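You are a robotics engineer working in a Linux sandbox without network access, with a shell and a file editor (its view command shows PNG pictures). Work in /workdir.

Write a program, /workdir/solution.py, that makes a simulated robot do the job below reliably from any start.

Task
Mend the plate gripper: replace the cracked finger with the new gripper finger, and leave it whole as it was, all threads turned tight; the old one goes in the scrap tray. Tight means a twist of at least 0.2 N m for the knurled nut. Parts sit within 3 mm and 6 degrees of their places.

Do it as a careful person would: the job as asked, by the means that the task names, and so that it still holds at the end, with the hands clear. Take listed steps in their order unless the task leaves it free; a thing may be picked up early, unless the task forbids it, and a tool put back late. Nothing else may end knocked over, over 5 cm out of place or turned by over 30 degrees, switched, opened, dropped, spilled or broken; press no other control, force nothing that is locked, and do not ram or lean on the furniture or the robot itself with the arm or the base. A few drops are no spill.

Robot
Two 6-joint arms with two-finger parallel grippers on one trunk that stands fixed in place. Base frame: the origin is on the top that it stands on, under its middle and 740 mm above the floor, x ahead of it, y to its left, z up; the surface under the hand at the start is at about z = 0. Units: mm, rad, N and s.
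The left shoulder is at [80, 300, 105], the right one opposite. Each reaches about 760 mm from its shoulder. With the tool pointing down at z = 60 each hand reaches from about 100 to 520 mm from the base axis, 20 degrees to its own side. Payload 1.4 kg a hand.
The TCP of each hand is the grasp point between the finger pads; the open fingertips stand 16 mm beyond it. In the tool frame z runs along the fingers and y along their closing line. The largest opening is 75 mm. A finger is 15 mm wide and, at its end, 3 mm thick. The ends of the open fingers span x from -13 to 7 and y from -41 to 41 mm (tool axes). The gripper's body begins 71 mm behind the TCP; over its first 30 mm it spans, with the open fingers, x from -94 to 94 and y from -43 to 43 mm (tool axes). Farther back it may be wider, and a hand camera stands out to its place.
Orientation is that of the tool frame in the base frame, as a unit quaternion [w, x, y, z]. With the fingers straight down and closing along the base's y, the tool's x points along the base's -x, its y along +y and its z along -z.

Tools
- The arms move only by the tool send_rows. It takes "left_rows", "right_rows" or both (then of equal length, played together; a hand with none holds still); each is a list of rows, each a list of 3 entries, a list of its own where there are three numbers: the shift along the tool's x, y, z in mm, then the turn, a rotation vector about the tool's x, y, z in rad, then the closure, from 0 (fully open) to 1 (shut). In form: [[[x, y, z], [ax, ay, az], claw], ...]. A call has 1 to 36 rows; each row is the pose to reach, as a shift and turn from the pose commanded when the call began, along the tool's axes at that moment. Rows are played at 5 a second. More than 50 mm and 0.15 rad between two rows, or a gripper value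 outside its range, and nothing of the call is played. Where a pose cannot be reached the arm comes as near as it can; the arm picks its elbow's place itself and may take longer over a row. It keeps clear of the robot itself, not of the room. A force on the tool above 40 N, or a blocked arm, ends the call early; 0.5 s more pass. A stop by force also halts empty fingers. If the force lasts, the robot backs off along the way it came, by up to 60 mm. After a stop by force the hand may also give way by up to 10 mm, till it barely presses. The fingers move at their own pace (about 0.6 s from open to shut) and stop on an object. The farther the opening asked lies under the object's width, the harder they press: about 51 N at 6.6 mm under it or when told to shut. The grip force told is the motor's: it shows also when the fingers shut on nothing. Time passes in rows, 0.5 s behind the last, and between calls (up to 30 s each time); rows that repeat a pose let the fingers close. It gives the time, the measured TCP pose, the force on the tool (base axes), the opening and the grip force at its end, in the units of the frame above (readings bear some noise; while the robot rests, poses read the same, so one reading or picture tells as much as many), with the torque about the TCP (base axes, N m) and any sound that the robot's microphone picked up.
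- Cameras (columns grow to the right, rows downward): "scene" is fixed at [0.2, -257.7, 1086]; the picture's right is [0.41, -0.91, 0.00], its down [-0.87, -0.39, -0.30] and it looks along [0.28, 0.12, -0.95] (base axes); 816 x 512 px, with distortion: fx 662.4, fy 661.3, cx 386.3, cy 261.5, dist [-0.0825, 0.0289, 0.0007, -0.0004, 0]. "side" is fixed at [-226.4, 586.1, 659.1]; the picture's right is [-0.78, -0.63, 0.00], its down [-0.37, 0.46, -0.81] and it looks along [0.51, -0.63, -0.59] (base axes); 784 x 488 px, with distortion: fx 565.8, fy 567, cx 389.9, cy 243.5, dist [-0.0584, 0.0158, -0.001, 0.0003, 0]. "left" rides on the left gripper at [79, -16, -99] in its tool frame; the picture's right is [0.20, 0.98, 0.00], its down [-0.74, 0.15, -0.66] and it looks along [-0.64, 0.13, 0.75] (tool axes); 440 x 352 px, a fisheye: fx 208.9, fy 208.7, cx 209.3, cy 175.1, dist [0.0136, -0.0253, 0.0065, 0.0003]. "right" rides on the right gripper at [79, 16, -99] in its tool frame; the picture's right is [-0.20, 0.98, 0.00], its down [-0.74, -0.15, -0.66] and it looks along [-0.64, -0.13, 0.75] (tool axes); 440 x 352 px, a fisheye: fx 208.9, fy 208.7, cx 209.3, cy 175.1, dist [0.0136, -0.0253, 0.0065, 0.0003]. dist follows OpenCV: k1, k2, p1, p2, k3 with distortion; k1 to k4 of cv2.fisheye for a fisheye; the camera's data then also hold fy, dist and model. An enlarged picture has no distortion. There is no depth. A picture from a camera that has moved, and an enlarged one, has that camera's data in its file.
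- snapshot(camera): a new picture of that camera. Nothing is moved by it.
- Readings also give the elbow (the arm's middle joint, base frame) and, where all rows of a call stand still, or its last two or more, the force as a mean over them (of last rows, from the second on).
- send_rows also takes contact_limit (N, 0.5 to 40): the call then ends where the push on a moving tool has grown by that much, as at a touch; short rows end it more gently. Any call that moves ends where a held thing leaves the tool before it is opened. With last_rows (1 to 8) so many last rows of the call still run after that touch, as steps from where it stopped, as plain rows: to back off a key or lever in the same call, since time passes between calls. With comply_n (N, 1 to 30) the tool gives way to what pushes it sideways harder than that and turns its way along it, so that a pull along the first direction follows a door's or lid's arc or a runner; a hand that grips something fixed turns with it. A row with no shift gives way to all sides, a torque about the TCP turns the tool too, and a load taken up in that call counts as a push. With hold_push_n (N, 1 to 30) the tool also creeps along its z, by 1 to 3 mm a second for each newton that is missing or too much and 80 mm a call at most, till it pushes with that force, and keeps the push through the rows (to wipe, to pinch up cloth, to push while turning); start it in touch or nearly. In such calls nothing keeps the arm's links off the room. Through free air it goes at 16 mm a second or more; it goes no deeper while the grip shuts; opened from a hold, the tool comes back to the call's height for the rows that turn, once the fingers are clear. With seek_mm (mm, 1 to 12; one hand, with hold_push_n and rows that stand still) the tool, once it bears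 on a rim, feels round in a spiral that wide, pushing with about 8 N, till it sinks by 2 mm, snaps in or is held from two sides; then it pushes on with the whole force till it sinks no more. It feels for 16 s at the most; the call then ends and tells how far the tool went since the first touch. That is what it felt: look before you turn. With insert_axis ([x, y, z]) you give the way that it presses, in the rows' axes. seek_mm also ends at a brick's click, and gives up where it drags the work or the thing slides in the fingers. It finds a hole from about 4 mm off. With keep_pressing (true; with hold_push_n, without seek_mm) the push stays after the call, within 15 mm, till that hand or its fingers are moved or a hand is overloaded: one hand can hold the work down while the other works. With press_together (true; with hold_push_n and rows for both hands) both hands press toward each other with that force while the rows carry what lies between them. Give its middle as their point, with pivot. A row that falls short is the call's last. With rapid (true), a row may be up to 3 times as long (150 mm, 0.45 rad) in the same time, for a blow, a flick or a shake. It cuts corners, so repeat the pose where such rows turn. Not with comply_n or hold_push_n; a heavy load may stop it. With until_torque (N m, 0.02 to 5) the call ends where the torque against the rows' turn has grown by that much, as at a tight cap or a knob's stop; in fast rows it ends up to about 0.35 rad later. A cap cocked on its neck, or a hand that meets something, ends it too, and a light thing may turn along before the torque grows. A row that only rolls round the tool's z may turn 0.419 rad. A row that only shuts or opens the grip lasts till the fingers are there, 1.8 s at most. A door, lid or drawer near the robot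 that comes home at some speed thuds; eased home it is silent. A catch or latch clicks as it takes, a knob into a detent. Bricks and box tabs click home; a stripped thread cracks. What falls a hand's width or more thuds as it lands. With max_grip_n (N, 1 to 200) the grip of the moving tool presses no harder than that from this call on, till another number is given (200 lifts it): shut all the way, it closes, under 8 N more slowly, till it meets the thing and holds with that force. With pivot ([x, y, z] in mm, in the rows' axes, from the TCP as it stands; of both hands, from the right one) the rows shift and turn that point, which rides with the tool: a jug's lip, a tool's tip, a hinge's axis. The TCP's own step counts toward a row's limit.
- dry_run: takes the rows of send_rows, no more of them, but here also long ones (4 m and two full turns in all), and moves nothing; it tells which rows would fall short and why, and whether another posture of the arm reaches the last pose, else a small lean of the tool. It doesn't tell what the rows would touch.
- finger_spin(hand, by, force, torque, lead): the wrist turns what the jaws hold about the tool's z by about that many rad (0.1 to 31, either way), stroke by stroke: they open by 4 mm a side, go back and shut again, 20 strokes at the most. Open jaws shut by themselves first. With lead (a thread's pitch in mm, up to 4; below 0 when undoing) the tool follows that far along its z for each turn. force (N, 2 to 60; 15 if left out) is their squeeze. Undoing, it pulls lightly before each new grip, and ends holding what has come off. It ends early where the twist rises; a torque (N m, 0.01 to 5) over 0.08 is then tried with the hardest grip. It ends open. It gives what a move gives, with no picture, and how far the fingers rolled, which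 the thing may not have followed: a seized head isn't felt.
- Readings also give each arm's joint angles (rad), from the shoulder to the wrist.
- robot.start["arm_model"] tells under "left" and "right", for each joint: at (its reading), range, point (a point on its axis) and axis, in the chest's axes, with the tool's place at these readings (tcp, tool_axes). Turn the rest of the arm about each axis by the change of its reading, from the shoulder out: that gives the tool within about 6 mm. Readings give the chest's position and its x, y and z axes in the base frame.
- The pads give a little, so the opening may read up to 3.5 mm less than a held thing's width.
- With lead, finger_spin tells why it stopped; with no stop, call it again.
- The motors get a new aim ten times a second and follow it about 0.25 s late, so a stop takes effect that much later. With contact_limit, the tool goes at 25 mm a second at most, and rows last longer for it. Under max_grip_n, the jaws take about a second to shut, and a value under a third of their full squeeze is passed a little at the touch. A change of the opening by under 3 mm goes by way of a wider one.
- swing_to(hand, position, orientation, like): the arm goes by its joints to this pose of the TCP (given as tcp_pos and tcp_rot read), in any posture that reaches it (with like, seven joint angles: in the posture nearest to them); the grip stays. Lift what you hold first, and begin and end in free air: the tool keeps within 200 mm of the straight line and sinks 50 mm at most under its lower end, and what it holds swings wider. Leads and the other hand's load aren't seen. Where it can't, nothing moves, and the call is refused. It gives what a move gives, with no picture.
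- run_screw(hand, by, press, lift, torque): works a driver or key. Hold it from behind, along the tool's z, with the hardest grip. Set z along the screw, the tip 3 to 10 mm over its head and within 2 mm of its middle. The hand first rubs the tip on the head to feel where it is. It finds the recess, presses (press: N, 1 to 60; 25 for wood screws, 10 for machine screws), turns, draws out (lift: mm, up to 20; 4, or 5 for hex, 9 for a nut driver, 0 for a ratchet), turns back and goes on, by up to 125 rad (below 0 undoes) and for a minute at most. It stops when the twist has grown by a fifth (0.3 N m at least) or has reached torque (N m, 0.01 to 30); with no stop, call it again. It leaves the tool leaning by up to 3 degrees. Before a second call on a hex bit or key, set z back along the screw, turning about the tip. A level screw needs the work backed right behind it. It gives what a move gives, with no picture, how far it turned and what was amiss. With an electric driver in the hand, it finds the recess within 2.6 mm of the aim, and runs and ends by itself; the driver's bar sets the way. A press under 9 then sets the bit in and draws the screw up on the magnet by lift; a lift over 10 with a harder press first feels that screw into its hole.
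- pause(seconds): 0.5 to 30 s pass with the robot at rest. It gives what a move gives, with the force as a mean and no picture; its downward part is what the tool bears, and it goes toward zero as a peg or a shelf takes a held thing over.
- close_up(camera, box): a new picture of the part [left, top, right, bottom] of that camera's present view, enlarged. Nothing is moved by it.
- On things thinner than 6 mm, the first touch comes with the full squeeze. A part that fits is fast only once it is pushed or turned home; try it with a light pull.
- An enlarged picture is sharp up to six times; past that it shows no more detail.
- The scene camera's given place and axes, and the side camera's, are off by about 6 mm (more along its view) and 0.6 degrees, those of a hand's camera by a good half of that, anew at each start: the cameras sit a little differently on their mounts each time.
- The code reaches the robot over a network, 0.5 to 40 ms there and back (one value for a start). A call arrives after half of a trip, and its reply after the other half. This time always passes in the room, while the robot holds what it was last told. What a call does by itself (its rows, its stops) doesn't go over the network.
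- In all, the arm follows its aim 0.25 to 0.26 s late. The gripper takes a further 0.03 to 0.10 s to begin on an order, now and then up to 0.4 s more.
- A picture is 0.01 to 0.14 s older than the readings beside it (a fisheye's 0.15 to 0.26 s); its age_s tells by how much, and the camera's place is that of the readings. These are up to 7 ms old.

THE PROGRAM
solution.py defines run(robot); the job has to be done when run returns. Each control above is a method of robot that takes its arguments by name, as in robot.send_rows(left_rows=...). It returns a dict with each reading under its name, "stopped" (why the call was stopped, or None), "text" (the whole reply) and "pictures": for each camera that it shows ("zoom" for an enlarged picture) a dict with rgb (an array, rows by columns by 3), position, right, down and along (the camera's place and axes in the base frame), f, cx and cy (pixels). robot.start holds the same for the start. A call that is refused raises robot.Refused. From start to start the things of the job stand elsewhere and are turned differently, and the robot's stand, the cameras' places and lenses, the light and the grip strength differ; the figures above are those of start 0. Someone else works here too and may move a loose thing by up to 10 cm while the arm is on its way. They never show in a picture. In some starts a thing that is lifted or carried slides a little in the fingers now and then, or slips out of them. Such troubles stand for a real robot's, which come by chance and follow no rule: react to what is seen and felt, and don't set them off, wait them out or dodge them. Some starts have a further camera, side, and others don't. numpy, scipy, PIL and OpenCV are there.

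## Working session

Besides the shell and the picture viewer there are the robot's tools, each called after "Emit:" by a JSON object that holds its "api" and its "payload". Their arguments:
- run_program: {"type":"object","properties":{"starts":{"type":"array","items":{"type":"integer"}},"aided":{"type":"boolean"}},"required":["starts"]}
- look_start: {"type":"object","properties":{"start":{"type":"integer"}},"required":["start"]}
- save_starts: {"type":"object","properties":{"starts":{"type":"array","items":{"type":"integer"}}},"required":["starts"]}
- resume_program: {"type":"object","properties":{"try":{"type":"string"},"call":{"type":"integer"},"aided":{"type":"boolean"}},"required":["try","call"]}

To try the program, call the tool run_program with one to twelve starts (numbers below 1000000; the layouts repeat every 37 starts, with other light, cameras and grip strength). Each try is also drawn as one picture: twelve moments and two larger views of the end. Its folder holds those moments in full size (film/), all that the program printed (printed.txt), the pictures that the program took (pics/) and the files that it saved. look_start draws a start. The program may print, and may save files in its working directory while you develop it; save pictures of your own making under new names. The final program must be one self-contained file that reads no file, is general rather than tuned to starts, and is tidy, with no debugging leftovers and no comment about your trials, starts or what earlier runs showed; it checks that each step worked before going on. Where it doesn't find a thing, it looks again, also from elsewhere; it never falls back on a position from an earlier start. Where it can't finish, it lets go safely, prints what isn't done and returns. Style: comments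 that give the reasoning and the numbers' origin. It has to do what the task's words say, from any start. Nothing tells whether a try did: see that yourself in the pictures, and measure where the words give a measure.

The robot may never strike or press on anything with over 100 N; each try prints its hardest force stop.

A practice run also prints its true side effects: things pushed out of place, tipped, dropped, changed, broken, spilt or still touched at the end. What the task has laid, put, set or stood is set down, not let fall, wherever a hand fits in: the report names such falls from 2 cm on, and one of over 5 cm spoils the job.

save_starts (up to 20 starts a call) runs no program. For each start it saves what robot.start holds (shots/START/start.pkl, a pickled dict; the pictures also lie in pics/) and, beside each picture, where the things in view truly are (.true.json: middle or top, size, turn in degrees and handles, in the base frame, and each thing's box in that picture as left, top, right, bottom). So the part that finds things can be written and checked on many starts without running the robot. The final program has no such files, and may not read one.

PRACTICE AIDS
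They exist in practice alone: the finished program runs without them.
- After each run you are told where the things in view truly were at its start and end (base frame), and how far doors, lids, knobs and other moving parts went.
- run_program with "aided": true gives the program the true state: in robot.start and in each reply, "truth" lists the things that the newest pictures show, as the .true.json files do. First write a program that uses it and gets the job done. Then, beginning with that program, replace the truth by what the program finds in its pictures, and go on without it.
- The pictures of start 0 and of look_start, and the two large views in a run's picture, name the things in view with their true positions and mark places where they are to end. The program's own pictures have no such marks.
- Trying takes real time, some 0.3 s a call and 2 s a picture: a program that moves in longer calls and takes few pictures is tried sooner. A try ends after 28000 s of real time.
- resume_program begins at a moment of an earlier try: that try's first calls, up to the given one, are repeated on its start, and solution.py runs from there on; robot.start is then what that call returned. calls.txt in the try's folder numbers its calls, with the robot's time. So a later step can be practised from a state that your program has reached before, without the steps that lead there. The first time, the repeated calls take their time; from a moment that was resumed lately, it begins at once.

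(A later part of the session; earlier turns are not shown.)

```bash
cd /workdir; ls; ls src w | head -100; wc -l src/*.py; cat w/build.sh
```

```text
pics
runs
shots
solution.py
src
start0
w
src:
a_geom.py
b_vision.py
c_models.py
d_arm.py
e_eyes.py
f_plan.py
g_hands.py
h_nut.py
i_job.py

w:
Ta.npy
Ts.npy
ba.pkl
ba.py
build.sh
calls.py
cam.py
devbase.py
devhook.py
dr.py
ed.py
kin.py
m.png
m0.png
m1.png
m2.png
mock.py
model.py
mont.py
o.png
o1.txt
o2.txt
off.py
plot.py
rp.py
sm.py
src_bak1
src_bak2
src_bak3
src_bak4
src_bak5
sum.py
t1.py
t10.py
t11.py
t12.py
t13.py
t14.py
t15.py
t16.py
t17.py
t18.py
t19.py
t2.py
t20.py
t21.py
t22.py
t23.py
t24.py
t25.py
t26.py
t27.py
t3.py
t31.py
t4.py
t40.py
t41.py
t42.py
t43.py
t44.py
t45.py
t46.py
t47.py
t48.py
t49.py
t5.py
t50.py
t6.py
t7.py
t8.py
t9.py
trace.py
track.py
trk.py
views.pkl
x1.py
x2.py
x3.py
x30.py
x31.py
x32.py
x33.py
x34.py
x4.py
x5.py
x6.py
x7.py
x8.py
  106 src/a_geom.py
  284 src/b_vision.py
  146 src/c_models.py
  236 src/d_arm.py
  384 src/e_eyes.py
  205 src/f_plan.py
  206 src/g_hands.py
  149 src/h_nut.py
  138 src/i_job.py
 1854 total
#!/bin/bash
# usage: w/build.sh extra.py...  -> solution.py = src/*.py + extras
cd /workdir; cat src/[a-z]_*.py "$@" > solution.py; python3 -c "import ast;ast.parse(open('solution.py').read())"
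```

```bash
cd /workdir; cat src/h_nut.py src/i_job.py
```

```text
# ---------------------------------------------------------------- turning a nut

PITCH = 1.0      # of the thread
THREAD = 6.2     # how far above its seat the nut comes free
FIRMNESS = 0.65  # once it is seated, its twist grows by up to that many N m a rad


class Spanner:
    """A hand at work on a nut. It turns it in strokes about the stud, between the yaws low and high.
    The TCP lies off the wrist's axis, so all joints take part, and the camera keeps them centred."""

    def __init__(self, handler, nut):
        self.handler, self.nut, self.seat = handler, nut, handler.seat(nut)
        self.width = nut.width(downward((0, 0, NUT_GRIP)))
        self.opening = self.width + JAW_ROOM
        self.friction = 0.0  # the twist that the joints alone show in a stroke
        arms = sorted(handler.arms, key=lambda arm: arm.distance(self.seat[:3, 3]))
        strokes = [(arm,) + self.widest_stroke(arm) for arm in arms]
        self.arm, self.low, self.high = max(strokes, key=lambda stroke: round(stroke[2] - stroke[1]))
        if self.high - self.low < 0.8:
            raise Trouble("no hand can turn the %s" % nut.name)
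        self.strokes = int(2 * np.pi * (THREAD + 3) / PITCH / (self.high - self.low - 0.15))  # with three turns to spare

    def at(self, yaw, above=0.0):
        """The tool's pose on the nut, or so far above that."""
        return self.seat @ downward((0, 0, NUT_GRIP + self.nut.unscrewed + above), yaw)

    def widest_stroke(self, arm):
        runs, bearing = [[]], arm.bearing(self.seat[:3, 3])
        lean = 0.035 * np.r_[0, 0, 0, np.sin(bearing), -np.cos(bearing), 0]  # so much does no harm, and adds reach
        for yaw in bearing - heading(self.seat) + np.arange(-2, 2, 0.1):
            tools = [moved(self.seat @ downward((0, 0, NUT_GRIP + height), yaw), lean) for height in (0, 12)]
            if all(self.handler.clear(arm, tool, self.opening, self.nut) for tool in tools):
                runs[-1].append(yaw)
            else:
                runs.append([])
        run = max(runs, key=len) or [0]
        return run[0], run[-1]

    def yaw(self):
        middle = (self.low + self.high) / 2
        return middle + wrapped(heading(inv(self.seat) @ self.arm.tool()) - np.pi - middle)

    def approach(self, *yaws):
        """Looks from above at each of the yaws, as the arm's errors differ there, and goes down at the last."""
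        self.handler.use(self.arm)
        self.arm.grip(self.opening)
        for yaw in yaws:
            self.handler.travel(self.arm, self.at(yaw, HOVER - 5))
            if not (self.handler.look(self.arm) or self.handler.look(self.arm)):
                raise Trouble("the %s hand's camera has lost the plate gripper" % self.arm.side)
        self.handler.expect(self.arm, self.nut)
        self.arm.go(self.at(yaws[-1]), 40)
        self.handler.look(self.arm)

    def swing(self, end, above=0.0, pace=0.125):
        """Turns the hand to a yaw, by pace a row; gives how far it came."""
        start = self.yaw()
        yaws = np.linspace(start, end, int(abs(end - start) / pace) + 2)[1:]
        self.arm.follow(self.arm.through([self.at(yaw, above) for yaw in yaws]), rapid=pace > ROW[1])
        return self.yaw() - start

    def check_grip(self):
        if abs(self.arm.opening - self.width) > PAD_GIVE:  # the jaws have missed the nut or slipped off it
            self.leave()
            raise Lost()

    def close(self):
        self.arm.grip(0)
        self.check_grip()

    def turn_nut(self, end, above, pace=0.125):
        turned = self.swing(end, above, pace)
        self.nut.unscrewed = np.clip(self.nut.unscrewed + PITCH * turned / (2 * np.pi), 0, THREAD)
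        self.nut.T = raised(self.seat, self.nut.unscrewed)
        self.check_grip()

    def open(self):
        self.arm.relax()
        self.arm.grip(self.opening)

    def return_to(self, yaw, count):
        """Lets go and swings back for the next stroke, higher, since a fast hand strays and the clamp
        is close below. Every fourth time the camera checks the centring."""
        self.open()
        self.swing(yaw, 6, pace=0.3)
        if count % 4 == 3:
            self.handler.look(self.arm)
        self.arm.go(self.at(yaw), 40)

    def leave(self):
        self.open()
        self.arm.go(self.at(self.yaw(), HOVER))

    def undo(self):
        """Turns the nut off its thread, and ends holding it above the stud."""
        arm, nut = self.arm, self.nut
        self.approach(self.high, self.low)
        for count in range(self.strokes):
            self.close()
            before = arm.height()
            grip = downward((0, 0, before - NUT_SEAT - nut.unscrewed), self.low)

            def rises(yaw, pull):
                """Aimed that much too high, the hand pulls lightly. On its thread the nut gives by under 1.5 mm."""
                self.turn_nut(yaw, pull, pace=0.2)
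                return arm.height() - before > 0.7 * pull

            # Once it is free it may jam if it is turned on, so near the thread's end it is tried first.
            if nut.unscrewed > THREAD - 0.6 and rises(self.low, 9) or rises(self.high, 4) and rises(self.high, 9):
                nut.T, nut.unscrewed = arm.tool() @ inv(grip), THREAD
                return self.handler.take(arm, nut, grip)
            self.return_to(self.low, count)
        raise Trouble("the nut doesn't come off")

    def feel(self, yaw, above=0.0):
        """Turns the nut on to a yaw; gives the twist with which it then resists."""
        self.turn_nut(yaw, above)
        return self.friction - self.arm.torque

    def tighten(self, twist, most):
        """One stroke of at most so many rad, till the nut resists with that twist; gives the twist that it came to.
        The twist is read at rest, between steps too short to pass 0.6 N m, where the jaws slip off."""
        # The open hand turns a little first, so that the joints' friction shows as it will in the stroke.
        self.swing(self.high - 0.15)
        self.friction, end = self.arm.torque, max(self.yaw() - most, self.low)
        self.close()
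        felt = twist
        for _ in range(15):
            slack = 2 * np.pi * max(self.nut.unscrewed / PITCH - 1, 0)  # it can't seat before the last turn
            give = 0.1 * max(felt, 0)  # of the wrist
            goal = self.yaw() - slack - 0.06 - (twist - felt) / FIRMNESS
            felt = self.feel(max(goal, end) - give, -4 if slack else 0)  # pressing lightly, so that the thread takes
            if felt >= twist or goal <= end:
                break
        return felt

    def do_up(self, twist):
        """Turns the nut on till it resists with that twist, and does so again at a new grip."""
        self.approach(self.low, self.high)
        felt = 0.0
        for count in range(self.strokes + 2):
            before, felt = felt, self.tighten(twist, np.inf)
            if min(before, felt) >= twist:
                return True
            self.return_to(self.high, count)
        return False


# ---------------------------------------------------------------- the job

TIGHT = 0.2  # N m, from the task


class Job(Handler):
    """Works out each next step from where the things are, so that it can carry on after a mishap."""

    def __init__(self, robot):
        super().__init__(robot)
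        self.fitted = []  # the parts that were put on, and seen to sit right
        self.tight = []   # the nuts whose twist was measured
        self.tried_other = self.inspected = False

    def scrapped(self):
        if self.tray.T is None or self.old.T is None or self.old.holder:
            return False
        corners = apply(inv(self.tray.T) @ self.old.T, self.old.shape.corners)
        return (np.abs(corners) < [95, 55, 32]).all()

    def undo_nut(self):
        spanner = Spanner(self, self.nut)
        spanner.undo()
        spanner.arm.go(raised(spanner.arm.tool(), self.lift_off(self.nut.where()) + 3), 30)
        self.look(spanner.arm, self.nut)

    def scrap(self):
        places = [flat(0, 0, TRAY_FLOOR, yaw + aside) @ self.old.stance() for aside in (0, 0.25, -0.25) for yaw in (0, np.pi)]
        arm, goal = self.bring(self.old, [self.tray.T @ place for place in places], FLOAT)
        place = inv(self.tray.T) @ goal
        self.travel(arm, raised(goal @ inv(self.old.T), 50))
        self.expect(arm, self.tray)
        self.lay(arm, self.old, self.tray.T @ place)

    def put_on(self, part):
        if part.stance() is not part.stances[0]:
            return self.right(part)
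        yaws = np.arange(12) * np.pi / 6 if part is self.nut else [0]
        arm, seat = self.bring(part, [self.seat(part) @ flat(0, 0, 0, yaw) for yaw in yaws], 0)
        if not self.insert(arm, part, seat):
            return self.set_aside(part)  # to take it afresh
        self.let_go(arm)
        part.T = raised(seat, THREAD * (part is self.nut))
        arm.go(raised(arm.tool(), HOVER))
        self.expect(arm, part)
        if self.seated(part, THREAD * (part is self.nut)):
            self.fitted.append(part)

    def do_up_nut(self):
        spanner = Spanner(self, self.nut)
        tight = spanner.do_up(TIGHT + 0.18)  # the joints' friction varies by 0.1 N m
        spanner.leave()
        self.expect(spanner.arm, self.nut)
        if tight and self.seated(self.nut):
            self.tight.append(self.nut)
        else:  # it has jammed or hasn't taken, and comes off again
            self.fitted.remove(self.nut)

    def check_other_nut(self):
        """All threads are to end tight. This one is turned by less than the 30 degrees that count as a change."""
        spanner = Spanner(self, self.other_nut)
        spanner.approach(spanner.high)
        self.tried_other = True
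        # A reading at rest may sag to half of the true twist; then there is a second one, 3 degrees on.
        if spanner.tighten(TIGHT + 0.15, 0.4) > TIGHT or spanner.feel(spanner.yaw() - 0.08) > TIGHT:
            self.tight.append(self.other_nut)
        spanner.leave()

    def step(self):
        """Does the next thing; tells whether there was one."""
        in_the_way = [part for part in (self.nut, self.clamp) if not self.on_table(part)]
        to_fit = [part for part in (self.new, self.clamp, self.nut) if part not in self.fitted]
        if self.nut in to_fit and not self.nut.holder and self.on_stud(self.nut.T):
            self.undo_nut()
        elif not self.scrapped():
            self.set_aside(in_the_way[0]) if in_the_way else self.scrap()
        elif to_fit:
            self.put_on(to_fit[0])
        elif self.nut not in self.tight:
            self.do_up_nut()
        elif not self.tried_other:
            self.check_other_nut()
        elif not self.inspected:
            self.review()
            self.inspected = True
        else:
            return False
        return True

    def work(self):
        self.survey()
        troubles, mishap = [], False
        for _ in range(40):  # the job has ten steps; the rest is for mishaps
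            try:
                if mishap:
                    self.review()
                    self.fitted = [part for part in self.fitted if self.on_stud(part.T)]
                mishap = False
                if not self.step():
                    return
            except Lost as lost:
                self.missing.update(lost.args)
                mishap = True
            except Trouble as trouble:  # it may come of a thing that isn't where it was thought to be
                troubles, mishap = troubles + [trouble], True
                if len(troubles) > 3:
                    raise
        raise Trouble("too much went wrong")

    def stand_down(self):
        """Sets down what is still held, else just where it is, and takes the hands out of the way."""
        for arm in self.arms:
            with suppress(Trouble, Lost):
                if arm.load:
                    self.set_aside(arm.load)
            if arm.load:
                arm.go(self.rested(arm.load, arm.load.where()) @ inv(arm.load.T), 30)
                self.let_go(arm)
                arm.go(backed(arm.tool(), HOVER))
            self.park(arm)

    def undone(self):
        checks = [(self.scrapped(), "the cracked finger is not in the tray")]
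        checks += [(part in self.fitted, "the %s is not fitted" % part.name) for part in (self.new, self.clamp)]
        checks += [(nut in self.tight, "the %s is not known to be tight" % nut.name) for nut in (self.nut, self.other_nut)]
        return [text for done, text in checks if not done]


def run(robot):
    job = Job(robot)
    for stage in (job.work, job.stand_down):
        try:
            stage()
        except (Trouble, Lost, robot.Refused) as trouble:
            print("Stopped:", trouble)
    print("Not done: " + "; ".join(job.undone()) if job.undone() else "The plate gripper is mended.")
```

```bash
cd /workdir; cat src/f_plan.py src/g_hands.py
```

```text
# ---------------------------------------------------------------- getting about

HOVER = 30  # a hand looks from this far above its work: the jaws' tips then clear a part by 10 mm or more
FLOAT = 10  # a deep grip's tips touch the ground 6 mm before the part does
# What a plan leaves unused of each joint's range, for corrections by the camera (rad).
SPARE_RANGE = np.array([0.05, 0.05, 0.1, 0.02, 0.05, 0.15])


class Planner(Bench):
    """Chooses grips, places and routes that keep the hand clear of everything."""

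    def room(self, points, besides=None):
        """How far some points keep from the things that stand about, up to 50 mm; the table doesn't count."""
        return min(t.shape.room(apply(inv(t.T), points), 50 + t.margin) - t.margin for t in self.standing(besides))

    def clear(self, arm, tool, opening, part):
        """Can the hand be there, on that part, with its joints and its jaws free?"""
        outward = unit((tool[:3, 3] - arm.base)[:2]) @ tool[:2, 2]
        # A quick test first: upright, the tool reaches 450 mm from the arm's base; leaning, 350 mm a rad more.
        if (tool[2, 2] > -0.2 or arm.distance(tool[:3, 3]) > 460 + 400 * outward
                or abs(wrapped(arm.bearing(tool[:3, 3]) - heading(tool) + np.pi)) > 2.2):
            return False
        q, points = arm.joints(tool), apply(tool, arm.hull(opening))
        return (q is not None and (np.minimum(q - arm.low, arm.high - q) > SPARE_RANGE).all()
                and min(points[:, 2].min(), self.room(points, part)) > 1)

    def serves(self, arm, part, grip, T, jaw_room=JAW_ROOM):
        """Can that arm hold the part so at pose T, lift it straight off, and get away from the tall things?"""
        opening = part.width(grip) + jaw_room
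        # The jaws' tips may touch what the part lies on, and a hand may have seen it a little below the table.
        least = 2.5 - min(apply(T, part.shape.corners)[:, 2].min(), 0)
        return (all(self.clear(arm, raised(T @ grip, height), opening, part) for height in (least, self.lift_off(T)))
                and self.room(apply(raised(T @ grip, 100), arm.hull(opening)), part) > jaw_room)

    def on_table(self, part):
        return not part.holder and self.room(apply(part.T, part.shape.points), part) > 10 and part.centre()[2] < 16

    def lift_off(self, T):
        """How far a part at pose T has to rise to be free of the stud or the ground."""
        return STUD_TOP + 5 - T[2, 3] if self.on_stud(T) else 15

    def free_places(self, part, near):
        """Poses on the bare table, with 35 mm all round for the jaws. Those near a point come first, unless
        they are within 250 mm of an arm's base or of the post, or over 390 mm out: a hand is cramped there."""
        reach = np.min([norm(TABLE_GRID - arm.base, axis=1) for arm in self.arms], axis=0)
        cramped = np.max([0 * reach, 250 - reach, 250 - norm(TABLE_GRID, axis=1), reach - 390], axis=0)
        for point in TABLE_GRID[np.argsort(norm((TABLE_GRID - near)[:, :2], axis=1) + 10 * cramped)]:
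            if self.room(point[None] + [0, 0, 3], part) > 45:
                for yaw in np.array([0, 1, -1, 2, -2, 3, -3, 4, -4, 5, -5, 6]) * np.pi / 6:
                    T = flat(*point, heading(part.where()) + yaw) @ part.stance()
                    if self.room(apply(T, part.shape.points), part) > 35:
                        yield T

    def options(self, part):
        """All ways of holding a part: the best grips first, each with the nearer arm first."""
        arms = sorted(self.arms, key=lambda arm: arm.distance(self.unit.T[:3, 3]))
        return [(arm, grip) for group in part.grips() for arm in arms for grip in group]

    def plan(self, part, goals, float_by):
        """An arm, a grip and the pose to take the part to: a goal, or else a place on the table from
        which another grip or the other arm gets it there. The jaws may let go float_by above a goal."""
        def reaching(options, T, height=0, jaw_room=JAW_ROOM):
            return (option for option in options if self.serves(option[0], part, option[1], raised(T, height), jaw_room))

        if not goals:
            raise Trouble("there is no room for the %s" % part.name)
        options, givers = self.options(part), []
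        for jaw_room in (JAW_ROOM, TIGHT_ROOM):
            for giver in [(part.holder, inv(part.T))] if part.holder else reaching(options, part.T, 0, jaw_room):
                givers.append(giver)
                for goal in goals:
                    if any(reaching([giver], goal, float_by)):
                        return giver + (goal, True)
            if givers:
                break
        else:
            raise Trouble("no hand gets at the %s" % part.name)
        takers = [option for option in options if any(any(reaching([option], goal, float_by)) for goal in goals[:12])]
        between = (part.centre() + apply(goals[0], part.shape.middle)) / 2
        for place in islice(self.free_places(part, between), 1500) if takers else ():
            giver = next(reaching(givers[:12], place, FLOAT), None)
            if giver and any(reaching(takers[:12], place)):
                return giver + (place, False)
        raise Trouble("no way was found to carry the %s" % part.name)

    def route(self, arm, goal, need=14):
        """Joint angles of the lowest free way to a pose: up, across and down, and where something tall is in
        the way, round it at a fixed distance from the arm's base. Friction lets a fast hand stray by some
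        8 mm, for which it needs room; twice as much if the arm has not seen the unit yet."""
        points = arm.hull(arm.opening)
        if arm.load:
            points = np.vstack([points, apply(arm.load.T, arm.load.shape.points[::3])])
        need = min(need * (2 - arm.calibrated), self.room(apply(raised(arm.tool(), 190 - arm.height()), points)) - 3)

        def drawn_in(T, radius):
            return pose(unit((T[:3, 3] - arm.base) * [1, 1, 0]) * (radius - arm.distance(T[:3, 3]))) @ T

        def free(q):
            placed = apply(arm.tool(q), points)
            return min(placed[:, 2].min(), self.room(placed)) > need

        start, last = arm.tool(), arm.joints(goal)
        last = arm.joints(goal, lean=True) if last is None else last
        for radius in (None, 220, 320) if last is not None else ():
            for height in np.arange(min(start[2, 3], goal[2, 3]), 190, 10):
                ends = [raised(T, max(height - T[2, 3], 0)) for T in (start, goal)]
                poses = [ends[0]] + [drawn_in(T, radius) for T in ends if radius] + [ends[1]]
                corners = [arm.joints(T, arm.q if k < len(poses) / 2 else last, True) for k, T in enumerate(poses)]
                if all(q is not None and free(q) for q in corners) and all(
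                        free(q) for a, b in zip(corners, corners[1:]) for q in arm.between(a, b, 20)):
                    return corners + [last]
        return None

    def travel(self, arm, goal):
        corners, step = self.route(arm, goal), 24 if arm.load else 36
        if corners is None:  # a narrow way is taken slowly
            corners, step = self.route(arm, goal, 3), 12
        if corners is None:
            raise Trouble("the %s hand has no free way" % arm.side)
        # The arm follows 0.25 s late: it is given a row more at each corner, so as not to cut it.
        if arm.follow([q for a, b in zip([arm.q] + corners, corners) for q in arm.between(a, b, step) + [b]]):
            raise Lost()

    def park(self, arm, bearings=(1.4, 1.0, 0.6, 0.3, 0)):
        """Swings an arm out to its own side as far as it can, where it hides little and leaves the other one room."""
        for bearing in np.sign(arm.base[1]) * np.array(bearings):
            goal = flat(*arm.base, bearing) @ downward((220, 0, 130))
            if norm(gap(arm.tool(), goal)[:3]) < 30:
                return
            if self.route(arm, goal):
                return self.travel(arm, goal)

    def use(self, arm):
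        """Makes way for an arm. The first time, it finds out how its camera and its joints are off."""
        for other in self.arms:
            if other is not arm:
                self.park(other)
        bearing = arm.bearing(self.unit.T[:3, 3])
        reach = np.clip(arm.distance(self.unit.T[:3, 3]) - 30, 220, 330)
        eye_known = arm.calibrated
        for aside, back in ((0, 0), (0.25, 30), (-0.25, 30), (0, 70)):
            if arm.calibrated:
                return
            eye_known = eye_known or self.calibrate_eye(arm)
            self.travel(arm, flat(*arm.base, bearing + aside) @ downward((reach - back, 0, 135), -2 * aside))
            arm.calibrated = eye_known and self.look(arm)
        if not arm.calibrated:
            raise Trouble("the %s hand's camera doesn't find the plate gripper" % arm.side)

    def survey(self):
        """Finds everything with the scene camera, the arms first drawn in and then swung aside."""
        for arm in self.arms:
            arm.go(flat(*arm.base, arm.bearing(arm.tool()[:3, 3])) @ downward((220, 0, 135)), 150)
        self.find_unit()
        # The leaflet is tall and may stand beside an arm, which must not swing outward before that is known.
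        with suppress(Trouble):
            self.look_for(self.leaflet, self.find_leaflet, [(), (-0.5,), (-0.9,)])
        for arm in self.arms:
            self.park(arm)
        if self.unit.T is None:
            self.look_for(self.unit, self.find_unit)
        for part in (self.nut, self.other_nut, self.clamp, self.old):
            part.T = self.seat(part)
        if self.leaflet.T is None:
            self.find_leaflet()
        self.look_for(self.tray, self.find_tray)
        self.look_for(self.new, self.find_spare)
        self.first_scene = self.picture("scene")
        for part in self.parts:
            part.first_place = part.centre()

    def look_for(self, thing, find, parkings=((), (2.0, 0.6), (0.3, 1.0))):
        """Tries to find a thing, and again with the arms elsewhere, as they may hide it or shade it."""
        for bearings in parkings:
            for arm in self.arms:
                self.park(arm, bearings)
            if find():
                return
        raise Trouble("the %s was not found" % thing.name)

    def review(self):
        """With the arms out of the way, finds the missing things again, and whatever else has moved."""
        last = {thing: thing.T for thing in self.things}
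        for part in self.parts:
            if part in self.missing:
                part.T = self.rested(part, part.T)
        for arm in self.arms:
            if arm.height() < 110:
                arm.go(raised(arm.tool(), 30), 40)
            self.park(arm)
        finders = {self.leaflet: self.find_leaflet, self.tray: self.find_tray, self.rest: self.find_rest}
        finders.update({part: partial(self.find_part, part, last[part]) for part in self.parts})
        for thing in filter(finders.get, self.standing()):
            if thing in self.missing:
                self.look_for(thing, finders[thing])
                self.missing.remove(thing)
            elif not self.on_stud(thing.T):
                fit = self.confirm(thing, [self.rested(thing, thing.T), thing.T])
                if fit:
                    thing.T = self.overhead @ fit.T
                else:  # it may just be hidden; a hand looks again before it touches it
                    finders[thing]()
        self.missing.clear()


# ---------------------------------------------------------------- handling parts

class Handler(Planner):
    """Takes parts up, carries them and puts them down or on, looking before and after each move."""

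    def expect(self, arm, thing):
        if not self.look(arm, thing):
            raise Lost(thing)

    def take(self, arm, part, grip):
        """Notes that the shut jaws hold a part. They have drawn it to their middle, and rolled it square
        to the nearest faces that are as far apart as they are."""
        hold = min(part.holds, key=lambda hold: norm(hold - grip[:3, 3]))
        part.T, part.holder = inv(arm.tool()) @ part.T, arm
        part.T[1, 3] -= apply(part.T, hold)[1]
        askew = wrapped(4 * np.arctan2(grip[2, 1], grip[1, 1])) / 4
        if part is not self.nut and abs(grip[0, 1]) < 0.5 and abs(askew) > 0.1:
            rolled = [part.T @ nudge([*hold, roll, 0, 0]) @ pose(-np.array(hold))
                      for roll in (askew, askew - np.sign(askew) * np.pi / 2)]
            part.T = min(rolled, key=lambda T: abs(part.width(inv(T)) - arm.opening))
        part.held, arm.load, arm.held_width = part.T, part, arm.opening

    def let_go(self, arm, jaw_room=JAW_ROOM):
        part = arm.load
        part.T, part.holder, arm.load = part.where(), None, None
        arm.relax()
        arm.grip(arm.opening + jaw_room)

    def reach_for(self, arm, part, grip):
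        """Brings the open jaws down round a part, as far as they get; gives the pose that they were meant for."""
        self.use(arm)
        arm.grip(part.width(grip) + (JAW_ROOM if self.serves(arm, part, grip, part.T) else TIGHT_ROOM))
        self.travel(arm, backed(part.T @ grip, HOVER))
        upward = part.T[:3, 2]
        for _ in range(3):
            self.expect(arm, part)
            if norm(part.T[:3, 2] - upward) > 0.17:  # it lies otherwise than the grip was chosen for
                raise Lost()
            above = backed(part.T @ grip, HOVER - 8)
            aside = norm(twist(inv(above) @ arm.tool())[:2])
            arm.go(above)
            if aside < 4:  # else the picture was taken too far aside to trust
                break
        if arm.go(part.T @ grip, 40):
            raise Lost(part)
        return part.T @ grip

    def grasp(self, arm, part, grip):
        goal, opening = self.reach_for(arm, part, grip), arm.opening
        if arm.height() > goal[2, 3] + 6:  # a jaw has landed on something
            raise Lost(part)
        arm.settle(goal, 1.0)
        # Where only the jaws' tips can hold it, they feel for the table; they must not bear on it as they shut.
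        if apply(goal, arm.hull(opening))[:, 2].min() < 3.5 and not arm.pressing:
            arm.go(raised(goal, -3), 20)
        if arm.pressing:
            arm.relax()
        arm.grip(0)
        if not CLAMP_THICK - PAD_GIVE < arm.opening < part.width(grip) + PAD_GIVE:  # no part is thinner than the clamp
            arm.grip(opening)
            raise Lost(part)
        self.take(arm, part, grip)

    def pick(self, arm, part, grip):
        self.grasp(arm, part, grip)
        arm.go(raised(arm.tool(), self.lift_off(part.where()) + 3), 30)
        self.look(arm, part)

    def shift(self, part):
        """Slides a part away from something low that it lies against. A jaw may stand on that, and pinch its top."""
        arm, grip = next((option for height in (2, 5) for option in self.options(part) if self.serves(
            option[0], part, option[1], raised(part.T, height), TIGHT_ROOM)), (None, None))
        if arm is None:
            raise Trouble("no hand gets at the %s" % part.name)
        goal, opening = self.reach_for(arm, part, grip), arm.opening
        points = apply(part.T, part.shape.points)
        way = max(lathe(0, 0, (25, 0), sides=12), key=lambda way: sum(self.room(points + k * way, part) for k in (1, 2)))
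        arm.grip(0)
        arm.go(pose(way) @ goal, 25)
        arm.relax()
        arm.grip(opening)
        part.T = pose(way) @ part.T
        raise Lost(part)

    def lay(self, arm, part, goal, end=None):
        """Sets the held part down on a level surface, from where it may tip on to pose end."""
        self.travel(arm, raised(goal @ inv(part.T), 22))
        self.look(arm, part)
        tool = goal @ inv(part.T)
        tips = apply(tool, arm.hull(arm.opening))[:, 2].min()
        # Aimed 3 mm too low, which is about 3 N on this soft arm, so that it surely touches.
        arm.go(raised(tool, max(apply(goal, part.shape.corners)[:, 2].min() - tips, 0) - 3), 30, hold=2)
        self.let_go(arm, JAW_ROOM * (1 if end is None else 2))
        part.T = goal if end is None else end
        arm.go(backed(tool, HOVER))
        self.expect(arm, part)

    def lower(self, arm, part, seat, top, aim, enough):
        """Lowers the held part over a pin whose top is at that height; tells whether it got under enough.
        A pin's chamfer catches 1.8 mm, and the gears' play may leave the hand farther off than that. The arm
        is too soft to slide a part about on the pin, but for its wrist, so it lifts it and aims anew by the picture."""
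        allowance = np.zeros(6)
        for attempt in range(5):
            for height in [top + 3, aim][attempt == 0:]:
                arm.go(moved(raised(seat, height - seat[2, 3]), allowance) @ inv(part.T), 20)
            if attempt:
                arm.rock(0.06)  # moves the part by 3 mm to each side
            self.look(arm, part)
            at = part.where()
            if at[2, 3] < enough:
                return True
            if abs(at[2, 3] - top) < 9:  # it stands on the pin, which tells its distance from the camera
                ray = at[:3, 3] - arm.camera()[:3, 3]
                at = pose(ray * (np.clip(at[2, 3], top, top + 2) - at[2, 3]) / ray[2]) @ at
                part.T = part.held = inv(arm.tool()) @ at
            allowance = np.clip(allowance + 0.7 * gap(at, seat) * [1, 1, 0, 0, 0, 1], -4, 4)
        return False

    def insert(self, arm, part, seat):
        """Lowers the held part over the stud, by the sight of both in one picture; tells whether it went on."""
        def above_stud(height):
            return raised(seat, STUD_TOP + height - seat[2, 3]) @ inv(part.T)

        self.travel(arm, above_stud(14))
        for height in (5, 3):
            if not (self.look(arm, part) or self.look(arm, part)):
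                return False
            arm.go(above_stud(height), 20)
        # The soft arm presses with 1 to 4 N for each mm that it is aimed too low. The nut stops on its thread.
        if self.lower(arm, part, seat, STUD_TOP, STUD_TOP - 7, STUD_TOP - 3.5) and (
                part is self.nut or self.lower(arm, part, seat, PIN_TOP, seat[2, 3] - 3, seat[2, 3] + 3)):
            return True
        arm.go(above_stud(10), 30)
        return False

    def bring(self, part, goals, float_by):
        """Gets a part into a hand that can take it to one of the goals; gives the arm and that goal."""
        for _ in range(5):
            try:
                if part.misses % 3 == 2 and not self.on_stud(part.T):
                    self.shift(part)
                arm, grip, goal, final = self.plan(part, goals, float_by)
                if not part.holder:
                    self.pick(arm, part, grip)
            finally:
                part.misses = 0 if part.holder else part.misses + 1
            if norm(twist(grip @ part.T)[3:]) > 0.2:  # it has rolled or pivoted in the jaws, so the plan may not hold
                continue
            if final:
                return arm, goal
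            self.lay(arm, part, goal)
        raise Trouble("no way was found to carry the %s" % part.name)

    def set_aside(self, part, suits=lambda T: True, choice=300):
        arm, goal = self.bring(part, list(islice(filter(suits, self.free_places(part, part.centre())), choice)), FLOAT)
        self.lay(arm, part, goal)

    def tip_over(self, part):
        """Gives a part a quarter turn towards the right way up: it is set down tilted past its balance.
        That is at 0.5 rad for a finger on its edge, and at 0.9 and 1.0 for the nut on its side and on its head."""
        roll, stance = roll_of(part.stance()), part.stance()
        way, angle = -np.sign(roll), 0.95 if abs(roll) < 2 else 1.2
        places = [T @ inv(stance) for T in islice(self.free_places(part, part.centre()), 300)]
        arm, goal = self.bring(part, [T @ part.lying(roll + way * angle) for T in places], FLOAT)
        self.lay(arm, part, goal, goal @ inv(part.lying(roll + way * angle)) @ part.lying(roll + way * np.pi / 2))

    def turn_over(self, part):
        """Turns a finger over like a page. Held by its head, it is swung till it points down and 0.25 rad beyond.
        Then its tip is set on the table, which pivots it on in the jaws while the head comes down."""
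        length, steep, stance = HEAD - TIP, np.pi / 2 - 0.25, part.stance()
        # The tool leans back to take it, so that it needn't lean as far forward. It pivots 12 mm beyond the TCP.
        grip = backed(nudge([HEAD, 0, FINGER_THICK / 2, roll_of(stance), 0, 0]) @ downward((0, 0, 0), 0, -0.5), 12)
        angles = steep * np.linspace(1, 0, 25) ** 1.5  # slower towards the table, which the tips stay just above
        descent = [backed(downward((TIP + length * np.cos(a), 0, length * np.sin(a) + np.interp(a, [0, 0.3], [8, 2])),
                                   np.pi, np.interp(a, [0, 0.95], [0.3, np.pi - steep - 0.5])), 12) for a in angles]

        def takers(T):
            return [arm for arm in self.arms if self.serves(arm, part, grip, T)]

        if not (self.on_table(part) and takers(part.T)):
            errors = [flat(x, y, 0, x * y / 1000) for x in (10, -10) for y in (10, -10)]  # in laying it down
            return self.set_aside(part, lambda T: all(takers(T @ error) for error in errors), 100)
        arm, opening = takers(part.T)[0], part.width(grip) + JAW_ROOM
        ends = (T @ inv(stance) @ part.stances[0] for T in self.free_places(part, part.centre()))
        end = next((T for T in ends if all(self.clear(arm, T @ tool, opening, part) for tool in descent[::3])), None)
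        if end is None:
            raise Trouble("there is no room to turn the %s over" % part.name)
        self.pick(arm, part, grip)
        self.travel(arm, raised(end @ descent[0], 20))
        arm.go(end @ descent[0], 30)
        arm.send([], 3, max_grip_n=12)  # enough to carry it, and under 1 N at its tip pivots it
        try:
            arm.follow(arm.through([end @ tool for tool in descent]), 2)
            self.let_go(arm)
        finally:
            arm.send([], 1, max_grip_n=200)
        part.T = end
        arm.go(backed(arm.tool(), HOVER))
        self.expect(arm, part)

    def right(self, part):
        """One step towards getting a part the right way up."""
        upside_down = abs(roll_of(part.stance())) > 2
        self.turn_over(part) if upside_down and part is not self.nut else self.tip_over(part)
```

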